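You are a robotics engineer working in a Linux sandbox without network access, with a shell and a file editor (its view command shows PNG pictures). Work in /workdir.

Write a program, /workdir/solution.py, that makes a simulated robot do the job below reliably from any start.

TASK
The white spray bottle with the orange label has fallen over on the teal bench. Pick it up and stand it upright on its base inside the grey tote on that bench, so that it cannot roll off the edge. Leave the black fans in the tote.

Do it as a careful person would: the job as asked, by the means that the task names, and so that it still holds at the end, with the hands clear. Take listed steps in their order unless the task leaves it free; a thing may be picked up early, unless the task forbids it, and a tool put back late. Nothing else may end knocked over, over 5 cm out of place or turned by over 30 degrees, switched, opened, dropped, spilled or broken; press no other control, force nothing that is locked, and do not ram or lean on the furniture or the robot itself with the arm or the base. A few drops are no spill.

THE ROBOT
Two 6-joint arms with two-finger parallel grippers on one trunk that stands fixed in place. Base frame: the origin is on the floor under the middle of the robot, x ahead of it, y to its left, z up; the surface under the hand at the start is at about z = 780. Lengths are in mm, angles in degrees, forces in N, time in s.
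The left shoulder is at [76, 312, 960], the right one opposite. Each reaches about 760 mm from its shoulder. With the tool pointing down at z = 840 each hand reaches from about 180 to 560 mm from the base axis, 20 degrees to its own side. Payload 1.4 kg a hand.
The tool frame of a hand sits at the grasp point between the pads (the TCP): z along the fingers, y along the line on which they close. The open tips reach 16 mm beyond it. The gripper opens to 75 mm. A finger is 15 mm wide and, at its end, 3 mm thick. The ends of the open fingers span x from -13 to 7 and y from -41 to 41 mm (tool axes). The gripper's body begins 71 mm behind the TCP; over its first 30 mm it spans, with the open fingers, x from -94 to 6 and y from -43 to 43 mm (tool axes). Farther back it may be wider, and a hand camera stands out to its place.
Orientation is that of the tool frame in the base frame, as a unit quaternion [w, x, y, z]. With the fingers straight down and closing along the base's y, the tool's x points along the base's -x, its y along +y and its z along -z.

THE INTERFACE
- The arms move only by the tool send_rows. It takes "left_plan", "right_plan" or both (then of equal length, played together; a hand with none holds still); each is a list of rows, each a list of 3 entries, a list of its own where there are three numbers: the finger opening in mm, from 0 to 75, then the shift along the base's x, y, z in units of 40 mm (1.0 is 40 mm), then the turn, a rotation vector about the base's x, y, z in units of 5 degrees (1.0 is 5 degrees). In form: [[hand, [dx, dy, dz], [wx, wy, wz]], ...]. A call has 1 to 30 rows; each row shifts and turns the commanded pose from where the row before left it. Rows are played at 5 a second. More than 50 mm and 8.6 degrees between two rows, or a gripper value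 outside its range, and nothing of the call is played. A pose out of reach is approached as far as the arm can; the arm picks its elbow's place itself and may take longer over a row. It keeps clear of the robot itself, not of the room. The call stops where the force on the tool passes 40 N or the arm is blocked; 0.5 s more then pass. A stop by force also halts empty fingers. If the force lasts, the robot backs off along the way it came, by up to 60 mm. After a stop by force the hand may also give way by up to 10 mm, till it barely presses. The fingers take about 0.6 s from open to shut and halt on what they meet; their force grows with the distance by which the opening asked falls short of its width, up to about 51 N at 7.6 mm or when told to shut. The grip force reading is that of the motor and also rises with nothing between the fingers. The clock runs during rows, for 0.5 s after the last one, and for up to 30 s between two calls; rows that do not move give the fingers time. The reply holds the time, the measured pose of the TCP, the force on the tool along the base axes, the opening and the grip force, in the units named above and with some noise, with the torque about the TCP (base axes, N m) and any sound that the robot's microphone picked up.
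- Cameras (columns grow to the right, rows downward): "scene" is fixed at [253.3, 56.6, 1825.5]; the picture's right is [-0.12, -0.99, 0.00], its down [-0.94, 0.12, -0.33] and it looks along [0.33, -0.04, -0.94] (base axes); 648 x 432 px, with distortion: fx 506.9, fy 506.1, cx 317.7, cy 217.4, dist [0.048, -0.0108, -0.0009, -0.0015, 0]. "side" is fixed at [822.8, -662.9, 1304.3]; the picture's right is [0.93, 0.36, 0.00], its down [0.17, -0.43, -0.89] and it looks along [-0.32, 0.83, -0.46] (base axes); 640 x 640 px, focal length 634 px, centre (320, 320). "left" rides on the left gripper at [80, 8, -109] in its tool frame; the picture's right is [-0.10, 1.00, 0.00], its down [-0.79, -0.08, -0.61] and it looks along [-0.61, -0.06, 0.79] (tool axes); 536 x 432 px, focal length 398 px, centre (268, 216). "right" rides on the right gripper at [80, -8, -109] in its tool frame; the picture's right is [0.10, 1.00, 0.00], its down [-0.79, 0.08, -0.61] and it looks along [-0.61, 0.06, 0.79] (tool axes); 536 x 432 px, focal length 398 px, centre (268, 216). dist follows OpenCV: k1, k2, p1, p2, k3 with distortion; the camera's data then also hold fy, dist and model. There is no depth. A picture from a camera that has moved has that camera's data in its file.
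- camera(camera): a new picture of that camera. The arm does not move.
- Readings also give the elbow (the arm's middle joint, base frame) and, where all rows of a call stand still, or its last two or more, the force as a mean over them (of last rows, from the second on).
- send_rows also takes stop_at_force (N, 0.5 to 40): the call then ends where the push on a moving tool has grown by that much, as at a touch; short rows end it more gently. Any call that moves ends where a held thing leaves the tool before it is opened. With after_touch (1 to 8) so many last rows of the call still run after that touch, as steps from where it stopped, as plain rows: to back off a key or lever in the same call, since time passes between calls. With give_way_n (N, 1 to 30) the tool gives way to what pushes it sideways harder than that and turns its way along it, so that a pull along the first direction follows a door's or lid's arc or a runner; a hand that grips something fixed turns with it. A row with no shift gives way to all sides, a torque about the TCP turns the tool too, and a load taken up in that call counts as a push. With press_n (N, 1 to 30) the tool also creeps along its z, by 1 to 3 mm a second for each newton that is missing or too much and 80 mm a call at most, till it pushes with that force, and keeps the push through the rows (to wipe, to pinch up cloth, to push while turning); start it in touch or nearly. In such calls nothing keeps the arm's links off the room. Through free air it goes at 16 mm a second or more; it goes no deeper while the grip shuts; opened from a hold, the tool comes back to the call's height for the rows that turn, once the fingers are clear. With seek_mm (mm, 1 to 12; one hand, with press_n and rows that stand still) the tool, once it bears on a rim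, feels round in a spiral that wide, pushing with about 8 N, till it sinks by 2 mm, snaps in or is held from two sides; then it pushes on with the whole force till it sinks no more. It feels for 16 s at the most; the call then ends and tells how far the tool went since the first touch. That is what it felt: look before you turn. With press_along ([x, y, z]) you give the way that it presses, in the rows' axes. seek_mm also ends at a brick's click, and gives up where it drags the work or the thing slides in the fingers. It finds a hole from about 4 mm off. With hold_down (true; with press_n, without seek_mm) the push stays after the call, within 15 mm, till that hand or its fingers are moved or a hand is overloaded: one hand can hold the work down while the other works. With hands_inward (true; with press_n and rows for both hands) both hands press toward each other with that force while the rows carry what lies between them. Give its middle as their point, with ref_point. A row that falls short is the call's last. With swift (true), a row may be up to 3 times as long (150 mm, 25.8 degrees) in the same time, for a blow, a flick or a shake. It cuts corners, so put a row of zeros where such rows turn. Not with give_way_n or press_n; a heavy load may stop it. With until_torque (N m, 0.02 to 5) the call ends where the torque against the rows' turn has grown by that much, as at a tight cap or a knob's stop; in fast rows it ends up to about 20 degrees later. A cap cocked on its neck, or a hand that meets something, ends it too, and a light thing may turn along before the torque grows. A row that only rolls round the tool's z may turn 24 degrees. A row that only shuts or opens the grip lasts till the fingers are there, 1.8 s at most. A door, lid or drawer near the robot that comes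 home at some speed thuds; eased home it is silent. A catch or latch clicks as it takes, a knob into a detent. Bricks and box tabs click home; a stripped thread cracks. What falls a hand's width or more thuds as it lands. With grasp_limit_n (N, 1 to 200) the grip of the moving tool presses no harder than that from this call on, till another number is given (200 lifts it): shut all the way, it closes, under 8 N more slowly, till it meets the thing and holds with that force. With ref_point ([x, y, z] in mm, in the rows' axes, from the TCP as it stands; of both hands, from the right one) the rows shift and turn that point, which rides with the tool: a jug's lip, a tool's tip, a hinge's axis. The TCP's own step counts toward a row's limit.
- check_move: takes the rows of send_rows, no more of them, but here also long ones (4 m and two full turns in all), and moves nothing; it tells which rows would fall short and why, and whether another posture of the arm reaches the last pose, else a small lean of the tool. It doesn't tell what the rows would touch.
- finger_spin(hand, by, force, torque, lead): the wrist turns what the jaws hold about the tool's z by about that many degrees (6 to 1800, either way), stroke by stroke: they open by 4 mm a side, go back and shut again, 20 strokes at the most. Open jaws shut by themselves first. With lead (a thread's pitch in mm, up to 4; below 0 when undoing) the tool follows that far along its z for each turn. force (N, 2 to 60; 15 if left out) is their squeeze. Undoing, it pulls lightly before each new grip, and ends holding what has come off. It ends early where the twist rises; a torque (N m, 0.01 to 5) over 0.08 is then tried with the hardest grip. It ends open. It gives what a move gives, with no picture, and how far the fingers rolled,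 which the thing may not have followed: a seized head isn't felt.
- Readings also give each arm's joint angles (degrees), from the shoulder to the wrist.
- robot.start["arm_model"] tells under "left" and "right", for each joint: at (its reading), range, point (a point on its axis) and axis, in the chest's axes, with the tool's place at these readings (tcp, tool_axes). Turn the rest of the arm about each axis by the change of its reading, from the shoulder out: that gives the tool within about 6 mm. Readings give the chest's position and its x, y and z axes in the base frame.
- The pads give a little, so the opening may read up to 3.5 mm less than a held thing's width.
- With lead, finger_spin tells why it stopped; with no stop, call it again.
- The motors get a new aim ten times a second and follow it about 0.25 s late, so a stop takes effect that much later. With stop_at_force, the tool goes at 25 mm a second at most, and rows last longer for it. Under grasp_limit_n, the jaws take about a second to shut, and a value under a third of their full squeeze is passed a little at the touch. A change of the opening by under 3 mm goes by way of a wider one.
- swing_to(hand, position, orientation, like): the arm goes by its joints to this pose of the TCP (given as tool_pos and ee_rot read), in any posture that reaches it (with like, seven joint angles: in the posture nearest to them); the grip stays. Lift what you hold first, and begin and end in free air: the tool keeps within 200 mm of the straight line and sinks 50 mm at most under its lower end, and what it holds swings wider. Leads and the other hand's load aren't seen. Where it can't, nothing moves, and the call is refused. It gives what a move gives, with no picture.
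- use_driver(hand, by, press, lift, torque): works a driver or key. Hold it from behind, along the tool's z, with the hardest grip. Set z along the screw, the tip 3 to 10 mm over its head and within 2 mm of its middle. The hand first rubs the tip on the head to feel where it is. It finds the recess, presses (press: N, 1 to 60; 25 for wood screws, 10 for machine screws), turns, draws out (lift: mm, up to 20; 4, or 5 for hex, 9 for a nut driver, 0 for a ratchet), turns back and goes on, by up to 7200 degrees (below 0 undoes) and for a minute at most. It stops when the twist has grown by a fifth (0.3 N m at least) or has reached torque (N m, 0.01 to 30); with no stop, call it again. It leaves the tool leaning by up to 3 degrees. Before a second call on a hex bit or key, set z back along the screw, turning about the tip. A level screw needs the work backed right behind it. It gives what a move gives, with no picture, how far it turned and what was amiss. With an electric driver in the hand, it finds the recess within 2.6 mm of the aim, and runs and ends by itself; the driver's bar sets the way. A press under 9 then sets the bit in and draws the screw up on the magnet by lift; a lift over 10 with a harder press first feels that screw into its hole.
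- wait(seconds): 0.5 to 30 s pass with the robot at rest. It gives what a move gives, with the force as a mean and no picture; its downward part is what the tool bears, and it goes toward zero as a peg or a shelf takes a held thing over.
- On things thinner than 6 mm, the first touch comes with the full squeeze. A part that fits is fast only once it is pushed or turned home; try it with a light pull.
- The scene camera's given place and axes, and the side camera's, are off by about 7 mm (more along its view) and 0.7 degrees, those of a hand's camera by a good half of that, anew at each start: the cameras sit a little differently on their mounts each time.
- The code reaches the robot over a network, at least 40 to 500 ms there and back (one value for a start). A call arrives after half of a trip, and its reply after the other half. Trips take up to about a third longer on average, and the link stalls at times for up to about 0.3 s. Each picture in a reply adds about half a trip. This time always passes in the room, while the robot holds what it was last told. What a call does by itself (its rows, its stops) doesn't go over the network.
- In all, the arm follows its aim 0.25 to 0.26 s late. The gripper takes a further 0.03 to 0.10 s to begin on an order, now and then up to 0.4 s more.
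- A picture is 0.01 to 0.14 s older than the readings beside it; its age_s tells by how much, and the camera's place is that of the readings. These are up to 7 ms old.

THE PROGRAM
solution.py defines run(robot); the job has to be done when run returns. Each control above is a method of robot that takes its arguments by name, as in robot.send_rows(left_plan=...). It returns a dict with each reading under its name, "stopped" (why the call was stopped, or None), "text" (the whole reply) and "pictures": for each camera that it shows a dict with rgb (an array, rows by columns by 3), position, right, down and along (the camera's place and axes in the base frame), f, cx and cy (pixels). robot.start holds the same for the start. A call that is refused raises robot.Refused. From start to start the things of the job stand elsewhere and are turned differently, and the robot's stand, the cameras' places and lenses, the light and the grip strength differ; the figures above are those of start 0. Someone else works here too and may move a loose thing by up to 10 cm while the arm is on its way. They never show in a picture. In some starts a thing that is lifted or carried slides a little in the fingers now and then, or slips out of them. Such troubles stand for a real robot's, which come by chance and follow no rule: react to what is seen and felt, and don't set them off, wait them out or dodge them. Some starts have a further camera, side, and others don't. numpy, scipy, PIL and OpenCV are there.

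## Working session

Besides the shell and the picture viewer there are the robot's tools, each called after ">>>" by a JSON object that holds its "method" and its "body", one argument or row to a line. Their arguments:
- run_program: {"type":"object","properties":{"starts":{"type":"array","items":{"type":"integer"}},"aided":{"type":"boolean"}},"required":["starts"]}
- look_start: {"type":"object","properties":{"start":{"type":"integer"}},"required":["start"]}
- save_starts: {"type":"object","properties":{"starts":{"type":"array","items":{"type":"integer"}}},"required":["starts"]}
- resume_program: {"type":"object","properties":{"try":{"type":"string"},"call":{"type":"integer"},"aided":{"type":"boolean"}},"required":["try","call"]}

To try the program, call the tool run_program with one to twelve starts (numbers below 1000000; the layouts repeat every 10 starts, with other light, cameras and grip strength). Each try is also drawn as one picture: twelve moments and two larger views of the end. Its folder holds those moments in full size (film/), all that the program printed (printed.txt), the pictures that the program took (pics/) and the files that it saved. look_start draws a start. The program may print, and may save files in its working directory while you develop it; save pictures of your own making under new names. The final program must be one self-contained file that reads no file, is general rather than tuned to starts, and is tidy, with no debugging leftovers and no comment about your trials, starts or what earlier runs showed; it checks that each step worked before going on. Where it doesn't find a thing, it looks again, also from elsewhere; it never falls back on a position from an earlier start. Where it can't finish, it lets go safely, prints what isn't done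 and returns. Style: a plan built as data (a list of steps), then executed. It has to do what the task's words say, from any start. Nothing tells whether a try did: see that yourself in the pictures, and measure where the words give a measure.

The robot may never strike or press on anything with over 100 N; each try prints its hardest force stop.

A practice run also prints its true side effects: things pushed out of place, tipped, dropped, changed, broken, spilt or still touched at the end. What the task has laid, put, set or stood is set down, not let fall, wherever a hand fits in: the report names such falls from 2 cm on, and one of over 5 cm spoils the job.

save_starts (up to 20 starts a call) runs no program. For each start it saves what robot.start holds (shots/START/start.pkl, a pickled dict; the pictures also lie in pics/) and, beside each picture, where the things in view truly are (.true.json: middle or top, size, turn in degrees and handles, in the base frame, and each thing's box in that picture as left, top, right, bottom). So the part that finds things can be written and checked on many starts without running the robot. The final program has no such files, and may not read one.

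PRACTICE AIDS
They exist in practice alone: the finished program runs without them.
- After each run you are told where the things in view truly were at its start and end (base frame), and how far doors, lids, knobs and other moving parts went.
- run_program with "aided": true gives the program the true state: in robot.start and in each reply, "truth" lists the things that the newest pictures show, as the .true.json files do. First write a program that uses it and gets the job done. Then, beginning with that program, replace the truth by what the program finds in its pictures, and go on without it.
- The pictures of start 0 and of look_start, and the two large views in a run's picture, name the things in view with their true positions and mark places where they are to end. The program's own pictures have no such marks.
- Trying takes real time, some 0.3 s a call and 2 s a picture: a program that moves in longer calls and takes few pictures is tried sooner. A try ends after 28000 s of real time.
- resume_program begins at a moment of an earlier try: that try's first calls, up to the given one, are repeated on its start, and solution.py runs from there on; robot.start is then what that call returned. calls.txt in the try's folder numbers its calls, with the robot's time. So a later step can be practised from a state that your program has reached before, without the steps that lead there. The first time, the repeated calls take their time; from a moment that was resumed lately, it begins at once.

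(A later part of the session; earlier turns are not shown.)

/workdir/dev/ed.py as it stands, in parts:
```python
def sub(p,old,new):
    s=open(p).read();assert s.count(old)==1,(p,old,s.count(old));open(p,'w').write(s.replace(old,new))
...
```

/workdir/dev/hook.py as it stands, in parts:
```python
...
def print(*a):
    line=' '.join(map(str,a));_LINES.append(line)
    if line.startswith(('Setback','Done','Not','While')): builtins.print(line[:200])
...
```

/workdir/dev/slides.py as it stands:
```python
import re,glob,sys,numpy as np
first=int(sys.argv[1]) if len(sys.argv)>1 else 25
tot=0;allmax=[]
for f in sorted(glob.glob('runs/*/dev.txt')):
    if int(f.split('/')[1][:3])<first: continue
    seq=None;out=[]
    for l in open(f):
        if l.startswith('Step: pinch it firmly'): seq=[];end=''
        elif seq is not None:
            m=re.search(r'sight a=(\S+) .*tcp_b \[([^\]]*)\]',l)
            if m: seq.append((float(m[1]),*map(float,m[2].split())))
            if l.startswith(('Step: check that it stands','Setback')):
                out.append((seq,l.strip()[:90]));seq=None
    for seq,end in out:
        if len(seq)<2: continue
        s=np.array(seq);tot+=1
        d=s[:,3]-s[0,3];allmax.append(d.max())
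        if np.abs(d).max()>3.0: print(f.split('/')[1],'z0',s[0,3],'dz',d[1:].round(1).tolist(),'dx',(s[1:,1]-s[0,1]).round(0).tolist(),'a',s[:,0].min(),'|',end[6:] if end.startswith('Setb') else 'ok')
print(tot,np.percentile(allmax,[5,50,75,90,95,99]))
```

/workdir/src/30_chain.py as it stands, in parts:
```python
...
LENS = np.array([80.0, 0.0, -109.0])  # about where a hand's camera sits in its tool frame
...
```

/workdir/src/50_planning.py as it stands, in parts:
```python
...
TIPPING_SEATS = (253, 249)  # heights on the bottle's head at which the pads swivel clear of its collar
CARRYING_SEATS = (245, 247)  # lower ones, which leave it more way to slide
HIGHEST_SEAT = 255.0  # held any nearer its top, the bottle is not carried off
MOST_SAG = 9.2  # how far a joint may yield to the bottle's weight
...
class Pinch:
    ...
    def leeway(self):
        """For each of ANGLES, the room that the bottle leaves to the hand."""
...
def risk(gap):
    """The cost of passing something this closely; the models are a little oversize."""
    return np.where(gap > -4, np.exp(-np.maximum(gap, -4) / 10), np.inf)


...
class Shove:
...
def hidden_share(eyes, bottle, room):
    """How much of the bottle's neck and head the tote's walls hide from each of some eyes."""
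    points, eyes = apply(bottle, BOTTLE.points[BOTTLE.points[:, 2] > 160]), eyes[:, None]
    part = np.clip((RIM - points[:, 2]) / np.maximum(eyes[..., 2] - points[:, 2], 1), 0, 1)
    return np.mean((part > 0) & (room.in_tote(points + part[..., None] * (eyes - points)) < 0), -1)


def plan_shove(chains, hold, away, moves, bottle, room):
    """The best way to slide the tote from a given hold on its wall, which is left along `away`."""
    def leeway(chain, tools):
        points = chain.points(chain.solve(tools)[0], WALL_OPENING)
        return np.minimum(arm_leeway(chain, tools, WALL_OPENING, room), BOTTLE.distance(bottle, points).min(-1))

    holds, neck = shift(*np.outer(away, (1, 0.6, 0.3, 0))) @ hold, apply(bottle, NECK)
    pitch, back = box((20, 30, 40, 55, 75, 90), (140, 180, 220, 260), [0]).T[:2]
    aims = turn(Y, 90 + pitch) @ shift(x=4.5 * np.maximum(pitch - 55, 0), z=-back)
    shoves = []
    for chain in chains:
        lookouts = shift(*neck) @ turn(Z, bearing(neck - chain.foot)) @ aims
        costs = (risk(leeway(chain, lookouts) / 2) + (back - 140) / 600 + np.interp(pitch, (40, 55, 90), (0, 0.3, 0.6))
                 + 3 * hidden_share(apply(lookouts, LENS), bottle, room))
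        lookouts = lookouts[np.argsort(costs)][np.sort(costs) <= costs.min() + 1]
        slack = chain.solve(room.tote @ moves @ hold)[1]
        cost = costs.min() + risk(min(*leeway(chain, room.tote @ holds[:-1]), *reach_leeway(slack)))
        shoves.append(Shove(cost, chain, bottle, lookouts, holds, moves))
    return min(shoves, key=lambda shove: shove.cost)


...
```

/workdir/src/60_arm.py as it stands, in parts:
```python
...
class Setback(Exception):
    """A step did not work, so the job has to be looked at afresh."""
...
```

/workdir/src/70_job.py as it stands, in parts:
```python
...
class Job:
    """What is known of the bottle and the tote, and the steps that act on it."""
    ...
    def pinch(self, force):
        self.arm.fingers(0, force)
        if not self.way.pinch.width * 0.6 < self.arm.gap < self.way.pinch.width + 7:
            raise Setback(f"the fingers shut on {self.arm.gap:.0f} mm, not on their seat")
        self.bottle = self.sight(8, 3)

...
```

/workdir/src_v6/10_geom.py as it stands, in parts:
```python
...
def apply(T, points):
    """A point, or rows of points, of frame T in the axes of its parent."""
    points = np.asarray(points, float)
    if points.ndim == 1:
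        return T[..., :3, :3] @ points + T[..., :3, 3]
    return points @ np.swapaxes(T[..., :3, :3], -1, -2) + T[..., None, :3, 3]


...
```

View /workdir/runs/045_start411/film.png

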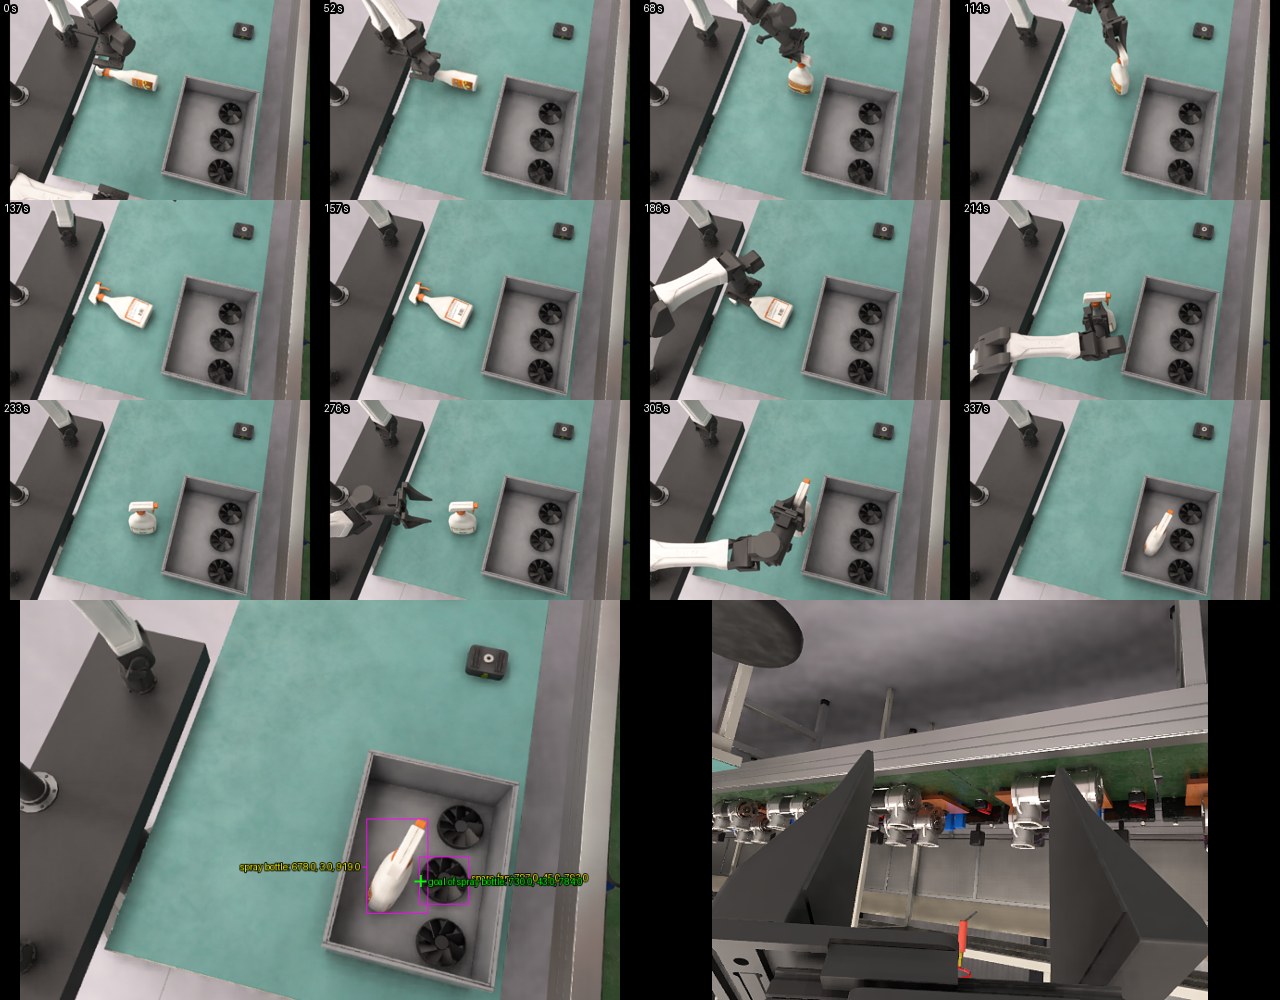

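```bash
cd /workdir && python3 - <<'E'
exec(open('dev/ed.py').read())
P='src/50_planning.py'
sub(P,'''        costs = (risk(leeway(chain, lookouts) / 2) + (back - 140) / 600 + np.interp(pitch, (40, 55, 90), (0, 0.3, 0.6))
                 + 3 * hidden_share(apply(lookouts, LENS), bottle, room))
''','''        costs = tolls + risk(leeway(chain, lookouts) / 2) + 3 * hidden_share(apply(lookouts, LENS), bottle, room)
''')
sub(P,'''    shoves = []
    for chain in chains:
        lookouts''','''    tolls = (back - 140) / 600 + np.interp(pitch, (40, 55, 90), (0, 0.3, 0.6))
    shoves = []
    for chain in chains:
        lookouts''')
E
dev/build.sh dev && awk 'length>116{print FILENAME": "FNR": "length}' src/*.py
```

```text
1821 solution.py
```

>>> {"method": "run_program", "body": {
  "starts": [411,401,412,405,154,152,125,123,86,420,427,437],
  "aided": true
}}

```text
start 411: the program ran to its end; ended at 205 s after 72 calls; force stops 0; side effects: none; picture: runs/046_start411/film.png
truly, at the start (base frame, mm): spray bottle middle [340.0, 204.0, 833.0], turned -78.0 degrees; grey fan tote 3 top [730.0, 43.0, 784.0], turned 0.0 degrees; spare fan middle [787.0, 45.0, 793.0], turned 45.0 degrees; spray bottle trigger middle [249.0, 207.0, 799.0], turned to -0.0 degrees (shut 0.0, open 20.0)
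truly, at the end (base frame, mm): spray bottle middle [662.0, 115.0, 919.0], turned -60.0 degrees; grey fan tote 3 top [730.0, 43.0, 784.0], turned 0.0 degrees; spare fan middle [787.0, 45.0, 793.0], turned 45.0 degrees
truly, parts that move: spray bottle trigger turns from 0 (shut) to 20 (open) degrees: -0 at the start, -0 to -0 on the way, -0 at the end
Setback: the move was stopped in row 21 (left hand): the held thing left the tool; the commanded pose is now the measured one
Done: the bottle stands upright in the tote.

start 401: the program ran to its end; ended at 232 s after 66 calls; force stops 0; side effects: none; picture: runs/046_start401/film.png
truly, at the start (base frame, mm): spray bottle middle [340.0, 204.0, 833.0], turned -78.0 degrees; grey fan tote 3 top [730.0, 43.0, 784.0], turned 0.0 degrees; spare fan middle [787.0, 45.0, 793.0], turned 45.0 degrees; spray bottle trigger middle [249.0, 207.0, 799.0], turned to -0.0 degrees (shut 0.0, open 20.0)
truly, at the end (base frame, mm): spray bottle middle [682.0, 107.0, 919.0], turned 30.0 degrees; grey fan tote 3 top [730.0, 43.0, 784.0], turned 0.0 degrees; spare fan middle [787.0, 45.0, 793.0], turned 45.0 degrees
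truly, parts that move: spray bottle trigger turns from 0 (shut) to 20 (open) degrees: -0 at the start, -0 to -0 on the way, -0 at the end
Setback: the fingers shut on 32 mm, not on their seat
Done: the bottle stands upright in the tote.

start 412: the program ran to its end; ended at 108 s after 38 calls; force stops 0; side effects: none; picture: runs/046_start412/film.png
truly, at the start (base frame, mm): spray bottle middle [512.0, 150.0, 915.0], turned 0.0 degrees; grey fan tote 3 top [745.0, 50.0, 784.0], turned 0.0 degrees; spare fan middle [802.0, 52.0, 793.0], turned 45.0 degrees; spray bottle trigger middle [476.0, 150.0, 1005.0], turned to -0.0 degrees (shut 0.0, open 20.0)
truly, at the end (base frame, mm): spray bottle middle [674.0, 97.0, 919.0], turned -59.0 degrees; grey fan tote 3 top [745.0, 50.0, 784.0], turned 0.0 degrees; spare fan middle [802.0, 52.0, 793.0], turned 45.0 degrees
truly, parts that move: spray bottle trigger turns from 0 (shut) to 20 (open) degrees: -0 at the start, -0 to -0 on the way, -0 at the end
Done: the bottle stands upright in the tote.

start 405: the program ran to its end; ended at 111 s after 37 calls; force stops 0; side effects: none; picture: runs/046_start405/film.png
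truly, at the start (base frame, mm): spray bottle middle [612.0, 150.0, 915.0], turned 0.0 degrees; grey fan tote 3 top [780.0, -114.0, 784.0], turned 0.0 degrees; spare fan middle [837.0, -112.0, 793.0], turned 45.0 degrees; spray bottle trigger middle [576.0, 150.0, 1005.0], turned to -0.0 degrees (shut 0.0, open 20.0)
truly, at the end (base frame, mm): spray bottle middle [711.0, 10.0, 919.0], turned 14.0 degrees; grey fan tote 3 top [780.0, -114.0, 784.0], turned 0.0 degrees; spare fan middle [837.0, -112.0, 793.0], turned 45.0 degrees
truly, parts that move: spray bottle trigger turns from 0 (shut) to 20 (open) degrees: -0 at the start, -0 to -0 on the way, -0 at the end
Done: the bottle stands upright in the tote.

start 154: the program ran to its end; ended at 208 s after 73 calls; force stops 0; side effects: none; picture: runs/046_start154/film.png
truly, at the start (base frame, mm): spray bottle middle [352.0, 197.0, 833.0], turned -77.0 degrees; grey fan tote 3 top [730.0, 264.0, 784.0], turned 0.0 degrees; spare fan middle [787.0, 266.0, 793.0], turned 45.0 degrees; spray bottle trigger middle [261.0, 200.0, 799.0], turned to -0.0 degrees (shut 0.0, open 20.0)
truly, at the end (base frame, mm): spray bottle middle [679.0, 310.0, 919.0], turned 45.0 degrees; grey fan tote 3 top [730.0, 264.0, 784.0], turned 0.0 degrees; spare fan middle [787.0, 266.0, 793.0], turned 45.0 degrees; spray bottle trigger middle [653.0, 284.0, 1009.0], turned to -0.0 degrees (shut 0.0, open 20.0)
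truly, parts that move: spray bottle trigger turns from 0 (shut) to 20 (open) degrees: -0 at the start, -0 to -0 on the way, -0 at the end
Setback: the move was stopped in row 14 (left hand): the held thing left the tool; the commanded pose is now the measured one
Done: the bottle stands upright in the tote.

start 152: the program ran to its end; ended at 98 s after 37 calls; force stops 0; side effects: none; picture: runs/046_start152/film.png
truly, at the start (base frame, mm): spray bottle middle [512.0, 150.0, 915.0], turned 0.0 degrees; grey fan tote 3 top [745.0, 50.0, 784.0], turned 0.0 degrees; spare fan middle [802.0, 52.0, 793.0], turned 45.0 degrees; spray bottle trigger middle [476.0, 150.0, 1005.0], turned to -0.0 degrees (shut 0.0, open 20.0)
truly, at the end (base frame, mm): spray bottle middle [673.0, 107.0, 919.0], turned -61.0 degrees; grey fan tote 3 top [745.0, 50.0, 784.0], turned 0.0 degrees; spare fan middle [802.0, 52.0, 793.0], turned 45.0 degrees
truly, parts that move: spray bottle trigger turns from 0 (shut) to 20 (open) degrees: -0 at the start, -0 to -0 on the way, -0 at the end
Done: the bottle stands upright in the tote.

start 125: the program ran to its end; ended at 318 s after 102 calls; force stops 0; side effects: none; picture: runs/046_start125/film.png
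truly, at the start (base frame, mm): spray bottle middle [612.0, 150.0, 915.0], turned 0.0 degrees; grey fan tote 3 top [780.0, -114.0, 784.0], turned 0.0 degrees; spare fan middle [837.0, -112.0, 793.0], turned 45.0 degrees; spray bottle trigger middle [576.0, 150.0, 1005.0], turned to -0.0 degrees (shut 0.0, open 20.0)
truly, at the end (base frame, mm): spray bottle middle [712.0, -124.0, 919.0], turned 63.0 degrees; grey fan tote 3 top [780.0, -114.0, 784.0], turned 0.0 degrees; spare fan middle [837.0, -112.0, 793.0], turned 45.0 degrees
truly, parts that move: spray bottle trigger turns from 0 (shut) to 20 (open) degrees: -0 at the start, -0 to -0 on the way, -0 at the end
Setback: the move was stopped in row 22 (left hand): the held thing left the tool; the commanded pose is now the measured one
Setback: the move was stopped in row 14 (left hand): the held thing left the tool; the commanded pose is now the measured one
Done: the bottle stands upright in the tote.

start 123: the program ran to its end; ended at 97 s after 37 calls; force stops 0; side effects: none; picture: runs/046_start123/film.png
truly, at the start (base frame, mm): spray bottle middle [562.0, 200.0, 915.0], turned 0.0 degrees; grey fan tote 3 top [730.0, -56.0, 784.0], turned 0.0 degrees; spare fan middle [787.0, -54.0, 793.0], turned 45.0 degrees; spray bottle trigger middle [526.0, 200.0, 1005.0], turned to -0.0 degrees (shut 0.0, open 20.0); grey fan tote 3 middle [730.0, -56.0, 840.0], turned 90.0 degrees; spare fan middle [801.0, -179.0, 793.0], turned 26.0 degrees
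truly, at the end (base frame, mm): spray bottle middle [658.0, 6.0, 919.0], turned -75.0 degrees; grey fan tote 3 top [730.0, -56.0, 784.0], turned 0.0 degrees; spare fan middle [787.0, -54.0, 793.0], turned 45.0 degrees
truly, parts that move: spray bottle trigger turns from 0 (shut) to 20 (open) degrees: -0 at the start, -0 to -0 on the way, -0 at the end
Done: the bottle stands upright in the tote.

start 86: the program ran to its end; ended at 163 s after 57 calls; force stops 0; side effects: none; picture: runs/046_start86/film.png
truly, at the start (base frame, mm): spray bottle middle [397.0, 199.0, 833.0], turned -77.0 degrees; grey fan tote 3 top [780.0, 153.0, 784.0], turned 0.0 degrees; spare fan middle [837.0, 155.0, 793.0], turned 45.0 degrees; spray bottle trigger middle [305.0, 202.0, 799.0], turned to -0.0 degrees (shut 0.0, open 20.0)
truly, at the end (base frame, mm): spray bottle middle [706.0, 176.0, 919.0], turned -60.0 degrees; grey fan tote 3 top [780.0, 153.0, 784.0], turned 0.0 degrees; spare fan middle [837.0, 155.0, 793.0], turned 45.0 degrees
truly, parts that move: spray bottle trigger turns from 0 (shut) to 20 (open) degrees: -0 at the start, -0 to -0 on the way, -0 at the end
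Done: the bottle stands upright in the tote.

start 420: the program ran to its end; ended at 112 s after 36 calls; force stops 0; side effects: none; picture: runs/046_start420/film.png
truly, at the start (base frame, mm): spray bottle middle [512.0, 100.0, 915.0], turned 0.0 degrees; grey fan tote 3 top [763.0, 0.0, 784.0], turned 0.0 degrees; spare fan middle [820.0, 2.0, 793.0], turned 45.0 degrees; spray bottle trigger middle [476.0, 100.0, 1005.0], turned to -0.0 degrees (shut 0.0, open 20.0)
truly, at the end (base frame, mm): spray bottle middle [709.0, 105.0, 919.0], turned 29.0 degrees; grey fan tote 3 top [763.0, 0.0, 784.0], turned 0.0 degrees; spare fan middle [820.0, 2.0, 793.0], turned 45.0 degrees
truly, parts that move: spray bottle trigger turns from 0 (shut) to 20 (open) degrees: -0 at the start, -0 to -0 on the way, -0 at the end
Done: the bottle stands upright in the tote.

start 427: the program ran to its end; ended at 209 s after 62 calls; force stops 0; side effects: none; picture: runs/046_start427/film.png
truly, at the start (base frame, mm): spray bottle middle [754.0, 185.0, 868.0], turned -85.0 degrees; grey fan tote 3 top [708.0, 50.0, 784.0], turned 0.0 degrees; spare fan middle [765.0, 51.0, 793.0], turned 46.0 degrees
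truly, at the end (base frame, mm): spray bottle middle [629.0, 183.0, 919.0], turned -79.0 degrees; grey fan tote 3 top [720.0, 66.0, 784.0], turned 2.0 degrees; spare fan middle [782.0, 62.0, 793.0], turned 46.0 degrees; spray bottle trigger middle [622.0, 219.0, 1009.0], turned to -0.0 degrees (shut 0.0, open 20.0)
truly, parts that move: spray bottle trigger turns from 0 (shut) to 20 (open) degrees: -0 at the start, -0 to -0 on the way, -0 at the end
Done: the bottle stands upright in the tote.

start 437: the program ran to its end; ended at 202 s after 64 calls; force stops 0; side effects: none; picture: runs/046_start437/film.png
truly, at the start (base frame, mm): spray bottle middle [754.0, 185.0, 868.0], turned -85.0 degrees; grey fan tote 3 top [708.0, 50.0, 784.0], turned 0.0 degrees; spare fan middle [765.0, 51.0, 793.0], turned 46.0 degrees
truly, at the end (base frame, mm): spray bottle middle [615.0, 178.0, 919.0], turned -77.0 degrees; grey fan tote 3 top [724.0, 66.0, 784.0], turned 1.0 degrees; spare fan middle [785.0, 62.0, 793.0], turned 45.0 degrees; spray bottle trigger middle [606.0, 214.0, 1009.0], turned to -0.0 degrees (shut 0.0, open 20.0)
truly, parts that move: spray bottle trigger turns from 0 (shut) to 20 (open) degrees: -0 at the start, -0 to -0 on the way, -0 at the end
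Done: the bottle stands upright in the tote.
```

```bash
cd /workdir; python3 dev/slides.py 46 | cut -c1-200; for r in 038_start125 041_start154 044_start411 044_start412; do echo $r $(grep -c "held thing left" runs/$r/dev.txt); done; for r in 411 154 125 401; do echo == $r; grep -B7 -E "^Setback" runs/046_start$r/dev.txt | grep -v "^Step" | cut -c1-205; done
```

```text
046_start125 z0 238.8 dz [0.0, 4.2, 3.9, 10.8, 10.6] dx [0.0, 0.0, 0.0, 1.0, 2.0] a 0.82 | ok
046_start154 z0 244.0 dz [0.0, 0.4, 6.2, 5.9, 6.4, 6.6] dx [-0.0, -0.0, 0.0, 0.0, 0.0, 0.0] a 0.84 | ok
046_start401 z0 242.2 dz [0.3, 6.6, 6.9, 8.2, 7.1] dx [-0.0, -1.0, -0.0, -1.0, -1.0] a 0.71 | ok
046_start405 z0 238.3 dz [-0.3, 5.3, 5.9, 5.6, 5.2] dx [0.0, -0.0, 0.0, -0.0, -0.0] a 0.83 | ok
046_start411 z0 244.2 dz [-0.2, -0.1, -1.2, 6.6, 6.8] dx [0.0, 0.0, -0.0, 0.0, 0.0] a 0.79 | ok
046_start86 z0 240.4 dz [7.0, 7.1, 7.1, 7.0, 7.4] dx [1.0, 1.0, 0.0, 0.0, 1.0] a 0.81 | ok
11 [ 0.05  5.9   7.1   8.2   9.5  10.54]
038_start125 0
041_start154 1
044_start411 1
044_start412 3
== 411
     sight a=0.90 moved [-0.6 -2.1 -0.3] [ 0.   0.2 -0.3] tcp_b [ -5.1   1.6 243.2] z_b [56.5 -0.1 -9.5] | err head [ 2.  7. -1.] base [ 1.  8. -1.] rot [0.1 0.2 0.8] true tilt 0.1
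     skew [0.  1.6 0.5] offs [[20.0, -0.0, -1.0], [20.0, -0.0, -1.0]] miss [1.9 1.5 2.4]
     fingers (0, 200.0) gap 23.8 force 57.8 at [ 491.  222. 1022.]
     sight a=0.83 moved [-0.1  5.2  0.4] [-0.9  0.1  0.1] tcp_b [ -4.8  -4.2 242.4] z_b [56.5 -0.1 -9.4] | err head [ 2.  8. -0.] base [ 2. 10. -0.] rot [0.3 0.1 0.6] true tilt 1.2
     move l t=119.8 n=9 w=8.0 at [ 501.  226. 1095.] err [ 8.5 -0.5 47.7] [  0.4 -11.1   5.9] dq [  1.6  -5.3   3.3 -13.6   7.1   5.3] gap 0.0 model [0. 0. 0. 0.] q [ -7.  -2. 122. -26.  35. -13.] lag [1.8
Setback: the move was stopped in row 21 (left hand): the held thing left the tool; the commanded pose is now the measured one
== 154
     sight a=0.78 moved [-1.1  0.3 -1.7] [ 0.1 -0.7 -0.1] tcp_b [ -0.2  -0.4 258.6] z_b [-56.1   0.2 -11.5] | err head [ 8.  3. -4.] base [ 8.  3. -1.] rot [-0.1 -0.8  0. ] true tilt 88.6
     skew [-0.1  0.1 -2.5] offs [[-2.0, 5.0, -3.0], [-2.0, 5.0, -3.0]] miss [ 0.1 -0.3 -1.1]
     fingers (0, 20.0) gap 23.8 force 21.0 at [233. 198. 833.]
     sight a=0.98 moved [-0.8  1.1  1.1] [ 0.  -0.2 -0.3] tcp_b [ -2.8  -1.9 259.2] z_b [-56.3  -0.3 -10.8] | err head [ 5.  2. -3.] base [ 5.  4. -1.] rot [-0.1 -0.5  0.3] true tilt 88.5
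     move l t=61.7 n=15 w=0.0 at [234. 198. 939.] err [-228.1   -4.9  -90.7] [ 5.9 17.1  4.5] dq [ 25.9 -27.6  32.   21.3  14.6  27.5] gap 0.1
Setback: the move was stopped in row 14 (left hand): the held thing left the tool; the commanded pose is now the measured one
== 125
     sight a=0.87 moved [ 1.  -0.7  0.2] [-0.   0.5  0. ] tcp_b [ -8.9   1.7 242.4] z_b [ 54.1   0.1 -18.8] | err head [10. -5. -7.] base [ 8. -5. -7.] rot [0.1 0.5 0.2] true tilt 0.0
     skew [-1.2 -0.6  1.7] offs [[-1.0, -5.0, -5.0], [-1.0, -5.0, -5.0]] miss [-1.4  1.7  0.8]
     fingers (0, 200.0) gap 23.9 force 58.0 at [ 618.  147. 1019.]
     sight a=0.86 moved [-0.2 -1.4  0.2] [-0.4  0.   0.7] tcp_b [ -7.8   4.1 243.9] z_b [ 54.2  -0.4 -18.5] | err head [10. -6. -5.] base [ 8. -7. -5.] rot [-0.3  0.5  0.9] true tilt 0.5
     move l t=71.0 n=9 w=8.0 at [ 625.  143. 1105.] err [ 9.1  0.8 61.1] [ -4.4 -11.3  -1.7] dq [ -0.6  -5.8   3.9 -13.3  -1.5  -3.8] gap 0.0 model [0. 0. 0. 0.] q [ 27.  31.  69.   9. 143.  25.] lag [ 2.7
Setback: the move was stopped in row 22 (left hand): the held thing left the tool; the commanded pose is now the measured one
--
     sight a=0.79 moved [0.8 0.1 0.7] [-0.2 -0.1 -0. ] tcp_b [ -5.9  -0.2 245.2] z_b [ 53.9  -0.2 -19.3] | err head [10. -5. -6.] base [10. -6. -6.] rot [-0.   0.1  0.1] true tilt 0.3
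     skew [-0.7 -1.1  2.1] offs [[-0.0, -4.0, -6.0], [-0.0, -4.0, -6.0]] miss [1.6 0.3 1.5]
     fingers (0, 200.0) gap 24.1 force 58.1 at [ 608.  144. 1022.]
     sight a=0.83 moved [ 1.5 -1.8  0.1] [-0.4 -0.3  0.9] tcp_b [ -4.9   3.7 247.6] z_b [ 54.   -0.3 -19.1] | err head [10. -5. -6.] base [11. -9. -6.] rot [-0.9 -0.2  0.2] true tilt 0.7
     move l t=139.4 n=9 w=8.0 at [ 618.  143. 1120.] err [ 9.4 -0.7 73.8] [ -6.  -11.9   0.8] dq [-0.3 -3.7 -2.1 -7.1  0.5  0.5] gap 0.0 model [0. 0. 0. 0.] q [ 26.  24.  78.   1. 133.  18.] lag [ 2.2  2.3
Setback: the move was stopped in row 14 (left hand): the held thing left the tool; the commanded pose is now the measured one
== 401
     move l t=116.1 n=3 w=0.0 at [ 385.  227. 1016.] err [ 1.2  0.7 -2.2] [0.1 0.3 0.4] dq [-0.   0.7 -0.  -0.3  0.4  0.1] gap 74.9
     sight a=0.92 moved [ 4.4 -0.   0.4] [ 0.5  0.7 -0.4] tcp_b [-59.4   0.  246.1] z_b [56.5  0.8 -9.6] | err head [ -8.   6. -11.] base [-10.   8. -11.] rot [ 0.5  0.6 -0.9] true tilt 0.1
     move l t=119.8 n=3 w=0.0 at [ 439.  222. 1012.] err [ 1.1  0.1 -1.9] [-0.1  0.2  0.2] dq [-0.1  0.5 -0.1 -0.2  0.1  0.2] gap 74.9
     sight a=0.70 moved [ 0.2  1.1 -0.1] [0.5 0.5 0.2] tcp_b [ -5.8  -1.  238.9] z_b [56.5 -0.2 -9.7] | err head [-6.  8. -7.] base [-8. 10. -7.] rot [ 0.6  0.5 -0.3] true tilt 0.1
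     skew [0.1 0.3 1.2] offs [[-7.0, 1.0, -5.0], [-7.0, 1.0, -5.0]] miss [ 0.9 -1.  -1.9]
     fingers (0, 200.0) gap 32.3 force 57.3 at [ 440.  220. 1015.]
Setback: the fingers shut on 32 mm, not on their seat
```

```bash
cd /workdir && sed -i 's/CARRYING_SEATS = (245, 247)/CARRYING_SEATS = (247, 249)/; s/HIGHEST_SEAT = 255.0/HIGHEST_SEAT = 257.0/' src/50_planning.py && cat > dev/x_grip.py <<'E'

_cg=Job.check_grip;ONCE=[]
def cg(j):
    print(f"     pad z {apply(j.grasp,j.way.pinch.pad)[2]:.1f}")
    if not ONCE: ONCE.append(1);raise Setback('FORCED sliding')
    _cg(j)
Job.check_grip=cg
E
dev/build.sh dev dev/x_grip.py
```

```text
1828 solution.py
```

>>> {"method": "run_program", "body": {
  "starts": [411,401,412,405,154,125,123,86,430],
  "aided": true
}}

```text
start 411: the program ran to its end; ended at 171 s after 40 calls; force stops 0; side effects: none; picture: runs/047_start411/film.png
truly, at the start (base frame, mm): spray bottle middle [340.0, 204.0, 833.0], turned -78.0 degrees; grey fan tote 3 top [730.0, 43.0, 784.0], turned 0.0 degrees; spare fan middle [787.0, 45.0, 793.0], turned 45.0 degrees; spray bottle trigger middle [249.0, 207.0, 799.0], turned to -0.0 degrees (shut 0.0, open 20.0)
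truly, at the end (base frame, mm): spray bottle middle [319.0, 135.0, 808.0], turned -83.0 degrees; grey fan tote 3 top [730.0, 43.0, 784.0], turned 0.0 degrees; spare fan middle [787.0, 45.0, 793.0], turned 45.0 degrees
truly, parts that move: spray bottle trigger turns from 0 (shut) to 20 (open) degrees: -0 at the start, -0 to -0 on the way, -0 at the end
Setback: the move was stopped in row 23 (left hand): the held thing left the tool; the commanded pose is now the measured one
Setback: the move was stopped in row 14 (left hand): the held thing left the tool; the commanded pose is now the measured one
Setback: no arm has a clear way for the next move
Setback: no arm has a clear way for the next move
Setback: no arm has a clear way for the next move
Not done: the bottle was not seen to stand upright in the tote.

start 401: the program ran to its end; ended at 263 s after 76 calls; force stops 0; side effects: none; picture: runs/047_start401/film.png
truly, at the start (base frame, mm): spray bottle middle [340.0, 204.0, 833.0], turned -78.0 degrees; grey fan tote 3 top [730.0, 43.0, 784.0], turned 0.0 degrees; spare fan middle [787.0, 45.0, 793.0], turned 45.0 degrees; spray bottle trigger middle [249.0, 207.0, 799.0], turned to -0.0 degrees (shut 0.0, open 20.0)
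truly, at the end (base frame, mm): spray bottle middle [684.0, 104.0, 919.0], turned 29.0 degrees; grey fan tote 3 top [730.0, 43.0, 784.0], turned 0.0 degrees; spare fan middle [787.0, 45.0, 793.0], turned 45.0 degrees
truly, parts that move: spray bottle trigger turns from 0 (shut) to 20 (open) degrees: -0 at the start, -0 to -0 on the way, -0 at the end
Setback: FORCED sliding
Done: the bottle stands upright in the tote.

start 412: the program ran to its end; ended at 232 s after 79 calls; force stops 0; side effects: none; picture: runs/047_start412/film.png
truly, at the start (base frame, mm): spray bottle middle [512.0, 150.0, 915.0], turned 0.0 degrees; grey fan tote 3 top [745.0, 50.0, 784.0], turned 0.0 degrees; spare fan middle [802.0, 52.0, 793.0], turned 45.0 degrees; spray bottle trigger middle [476.0, 150.0, 1005.0], turned to -0.0 degrees (shut 0.0, open 20.0)
truly, at the end (base frame, mm): spray bottle middle [672.0, 112.0, 919.0], turned -59.0 degrees; grey fan tote 3 top [745.0, 50.0, 784.0], turned 0.0 degrees; spare fan middle [802.0, 52.0, 793.0], turned 45.0 degrees
truly, parts that move: spray bottle trigger turns from 0 (shut) to 20 (open) degrees: -0 at the start, -0 to -0 on the way, -0 at the end
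Setback: FORCED sliding
Setback: the move was stopped in row 22 (left hand): the held thing left the tool; the commanded pose is now the measured one
Done: the bottle stands upright in the tote.

start 405: the program ran to its end; ended at 375 s after 112 calls; force stops 0; side effects: none; picture: runs/047_start405/film.png
truly, at the start (base frame, mm): spray bottle middle [612.0, 150.0, 915.0], turned 0.0 degrees; grey fan tote 3 top [780.0, -114.0, 784.0], turned 0.0 degrees; spare fan middle [837.0, -112.0, 793.0], turned 45.0 degrees; spray bottle trigger middle [576.0, 150.0, 1005.0], turned to -0.0 degrees (shut 0.0, open 20.0)
truly, at the end (base frame, mm): spray bottle middle [713.0, 10.0, 919.0], turned 15.0 degrees; grey fan tote 3 top [780.0, -114.0, 784.0], turned 0.0 degrees; spare fan middle [837.0, -112.0, 793.0], turned 45.0 degrees
truly, parts that move: spray bottle trigger turns from 0 (shut) to 20 (open) degrees: -0 at the start, -0 to -0 on the way, -0 at the end
Setback: the move was stopped in row 11 (left hand): the held thing left the tool; the commanded pose is now the measured one
Setback: the move was stopped in row 15 (left hand): the held thing left the tool; the commanded pose is now the measured one
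Setback: FORCED sliding
Done: the bottle stands upright in the tote.

start 154: the program ran to its end; ended at 217 s after 77 calls; force stops 0; side effects: none; picture: runs/047_start154/film.png
truly, at the start (base frame, mm): spray bottle middle [352.0, 197.0, 833.0], turned -77.0 degrees; grey fan tote 3 top [730.0, 264.0, 784.0], turned 0.0 degrees; spare fan middle [787.0, 266.0, 793.0], turned 45.0 degrees; spray bottle trigger middle [261.0, 200.0, 799.0], turned to -0.0 degrees (shut 0.0, open 20.0)
truly, at the end (base frame, mm): spray bottle middle [680.0, 317.0, 919.0], turned 45.0 degrees; grey fan tote 3 top [730.0, 264.0, 784.0], turned 0.0 degrees; spare fan middle [787.0, 266.0, 793.0], turned 45.0 degrees; spray bottle trigger middle [654.0, 291.0, 1009.0], turned to -0.0 degrees (shut 0.0, open 20.0)
truly, parts that move: spray bottle trigger turns from 0 (shut) to 20 (open) degrees: -0 at the start, -0 to -0 on the way, -0 at the end
Setback: FORCED sliding
Done: the bottle stands upright in the tote.

start 125: the program ran to its end; ended at 409 s after 151 calls; force stops 0; side effects: none; picture: runs/047_start125/film.png
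truly, at the start (base frame, mm): spray bottle middle [612.0, 150.0, 915.0], turned 0.0 degrees; grey fan tote 3 top [780.0, -114.0, 784.0], turned 0.0 degrees; spare fan middle [837.0, -112.0, 793.0], turned 45.0 degrees; spray bottle trigger middle [576.0, 150.0, 1005.0], turned to -0.0 degrees (shut 0.0, open 20.0)
truly, at the end (base frame, mm): spray bottle middle [718.0, -135.0, 919.0], turned 61.0 degrees; grey fan tote 3 top [780.0, -114.0, 784.0], turned 0.0 degrees; spare fan middle [837.0, -112.0, 793.0], turned 45.0 degrees
truly, parts that move: spray bottle trigger turns from 0 (shut) to 20 (open) degrees: -0 at the start, -0 to -0 on the way, -0 at the end
Setback: FORCED sliding
Setback: the move was stopped in row 21 (right hand): the held thing left the tool; the commanded pose is now the measured one
Setback: the move was stopped in row 20 (right hand): the held thing left the tool; the commanded pose is now the measured one
Setback: the move was stopped in row 17 (right hand): the held thing left the tool; the commanded pose is now the measured one
Done: the bottle stands upright in the tote.

start 123: the program ran to its end; ended at 269 s after 107 calls; force stops 0; side effects: none; picture: runs/047_start123/film.png
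truly, at the start (base frame, mm): spray bottle middle [562.0, 200.0, 915.0], turned 0.0 degrees; grey fan tote 3 top [730.0, -56.0, 784.0], turned 0.0 degrees; spare fan middle [787.0, -54.0, 793.0], turned 45.0 degrees; spray bottle trigger middle [526.0, 200.0, 1005.0], turned to -0.0 degrees (shut 0.0, open 20.0); grey fan tote 3 middle [730.0, -56.0, 840.0], turned 90.0 degrees; spare fan middle [801.0, -179.0, 793.0], turned 26.0 degrees
truly, at the end (base frame, mm): spray bottle middle [655.0, 30.0, 919.0], turned -75.0 degrees; grey fan tote 3 top [730.0, -56.0, 784.0], turned 0.0 degrees; spare fan middle [787.0, -54.0, 793.0], turned 45.0 degrees
truly, parts that move: spray bottle trigger turns from 0 (shut) to 20 (open) degrees: -0 at the start, -0 to -0 on the way, -0 at the end
Setback: the move was stopped in row 21 (left hand): the held thing left the tool; the commanded pose is now the measured one
Setback: FORCED sliding
Setback: the move was stopped in row 10 (left hand): the held thing left the tool; the commanded pose is now the measured one
Done: the bottle stands upright in the tote.

start 86: the program ran to its end; ended at 168 s after 41 calls; force stops 0; side effects: none; picture: runs/047_start86/film.png
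truly, at the start (base frame, mm): spray bottle middle [397.0, 199.0, 833.0], turned -77.0 degrees; grey fan tote 3 top [780.0, 153.0, 784.0], turned 0.0 degrees; spare fan middle [837.0, 155.0, 793.0], turned 45.0 degrees; spray bottle trigger middle [305.0, 202.0, 799.0], turned to -0.0 degrees (shut 0.0, open 20.0)
truly, at the end (base frame, mm): spray bottle middle [299.0, 155.0, 807.0], turned -96.0 degrees; grey fan tote 3 top [780.0, 153.0, 784.0], turned 0.0 degrees; spare fan middle [837.0, 155.0, 793.0], turned 45.0 degrees; spray bottle trigger middle [213.0, 201.0, 805.0], turned to -0.0 degrees (shut 0.0, open 20.0)
truly, parts that move: spray bottle trigger turns from 0 (shut) to 20 (open) degrees: -0 at the start, -0 to -0 on the way, -0 at the end
Setback: the move was stopped in row 16 (left hand): the held thing left the tool; the commanded pose is now the measured one
Setback: the move was stopped in row 20 (left hand): the held thing left the tool; the commanded pose is now the measured one
Setback: no arm has a clear way for the next move
Setback: no arm has a clear way for the next move
Setback: no arm has a clear way for the next move
Not done: the bottle was not seen to stand upright in the tote.

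start 430: the program ran to its end; ended at 171 s after 67 calls; force stops 0; side effects: none; picture: runs/047_start430/film.png
truly, at the start (base frame, mm): spray bottle middle [512.0, 100.0, 915.0], turned 0.0 degrees; grey fan tote 3 top [763.0, 0.0, 784.0], turned 0.0 degrees; spare fan middle [820.0, 2.0, 793.0], turned 45.0 degrees; spray bottle trigger middle [476.0, 100.0, 1005.0], turned to -0.0 degrees (shut 0.0, open 20.0)
truly, at the end (base frame, mm): spray bottle middle [704.0, 126.0, 919.0], turned 31.0 degrees; grey fan tote 3 top [763.0, 0.0, 784.0], turned 0.0 degrees; spare fan middle [820.0, 2.0, 793.0], turned 45.0 degrees
truly, parts that move: spray bottle trigger turns from 0 (shut) to 20 (open) degrees: -0 at the start, -0 to -0 on the way, -0 at the end
Setback: FORCED sliding
Done: the bottle stands upright in the tote.
```

View /workdir/runs/047_start86/film.png

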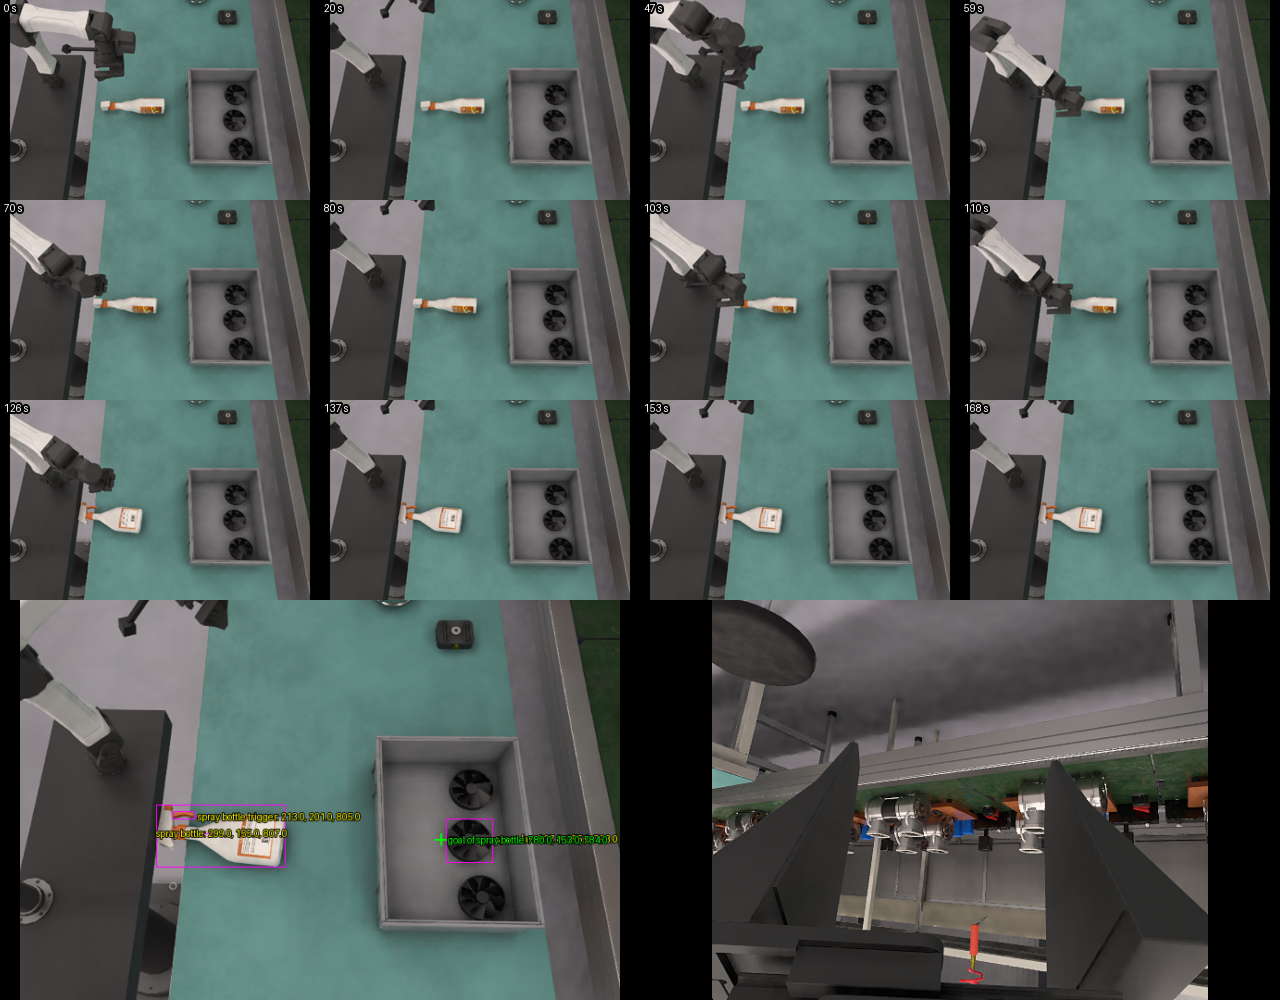

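```bash
cd /workdir; for r in 411 86; do echo == $r; grep -E "^(Setback|   (look|way))|move .* n=15" runs/047_start$r/dev.txt | sed 's/tote (array.*\]\]) bottle/bottle/' | cut -c1-190 | head -9; done
```

```text
== 411
   look True scene bottle [456. 213. 833.] up [-57.  -1.   1.] yaw -78 | err head [-19.   6.  -0.] base [-19.   8.   0.] rot [ 0.2 -0.1  0.5] true tilt 88.6 34s
   look True scene bottle [456. 213. 834.] up [-57.  -1.   1.] yaw -79 | err head [-19.   6.  -0.] base [-19.   7.   1.] rot [ 0.2 -0.3  0.3] true tilt 88.6 45s
   way 0.99 left seat [ -2.   0. 253.] az 0 ang 265.0->132.5 end [470. 213. 780.] up [-0.  0. 57.] yaw -5 top 834 lean 6 8s
     move l t=70.8 n=15 w=0.0 at [276. 213. 984.] err [-208.6   -3.7  -47.1] [ 5.  12.1  4.1] dq [ 19.3 -31.2  27.9  20.7  14.7  18.6] gap 6.7
Setback: the move was stopped in row 23 (left hand): the held thing left the tool; the commanded pose is now the measured one
   look True scene bottle [429. 220. 834.] up [-57.   0.   1.] yaw -80 | err head [-20.   5.  -0.] base [-19.   9.   1.] rot [ 0.3 -0.2  0.8] true tilt 88.6 44s
   way 3.30 left seat [  0.   0. 198.] az 15 ang 257.5->237.5 end [369. 264. 780.] up [ 0. -0. 57.] yaw 113 top 834 lean 6 16s
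     move l t=130.8 n=15 w=0.0 at [269. 165. 884.] err [-120.3 -105.1  -92.3] [ 63.1 -26.5 -91.3] dq [ 46.3   2.   -8.5  20.3  50.3 -71.5] gap 8.8
Setback: the move was stopped in row 14 (left hand): the held thing left the tool; the commanded pose is now the measured one
== 86
   look True scene bottle [535. 193. 838.] up [-57.  -1.  -0.] yaw -90 | err head [ 3. -8. -1.] base [ 3. -7.  5.] rot [-0.4 -1.5  0.1] true tilt 88.6 52s
   look True scene bottle [536. 193. 838.] up [-57.  -1.  -0.] yaw -89 | err head [ 3. -8. -1.] base [ 3. -7.  5.] rot [-0.4 -1.5  0.1] true tilt 88.6 52s
   way 0.60 left seat [ -2.   0. 253.] az 0 ang 260.0->132.5 end [515. 193. 780.] up [ 0. -0. 57.] yaw -5 top 838 lean 6 3s
     move l t=68.1 n=15 w=0.0 at [273. 188. 972.] err [-222.9   -3.3  -65.1] [ 5.  13.2  3.8] dq [ 21.7 -30.8  33.5  17.6  14.1  22. ] gap 0.0
Setback: the move was stopped in row 16 (left hand): the held thing left the tool; the commanded pose is now the measured one
   look True scene bottle [503. 196. 830.] up [-57.   1.   2.] yaw -74 | err head [ 4. -8. -2.] base [ 4. -6. -3.] rot [-0.7  0.2  0.4] true tilt 88.5 31s
   way 0.68 left seat [ -2.   0. 249.] az 0 ang 257.5->132.5 end [516. 196. 780.] up [-0. -0. 57.] yaw -7 top 830 lean 6 3s
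     move l t=124.6 n=15 w=0.0 at [ 310.  192. 1000.] err [-182.6   -1.4  -34. ] [4.3 8.5 1.3] dq [ 15.7 -28.8  26.9  14.3  11.6  12.8] gap 0.0
Setback: the move was stopped in row 20 (left hand): the held thing left the tool; the commanded pose is now the measured one
```

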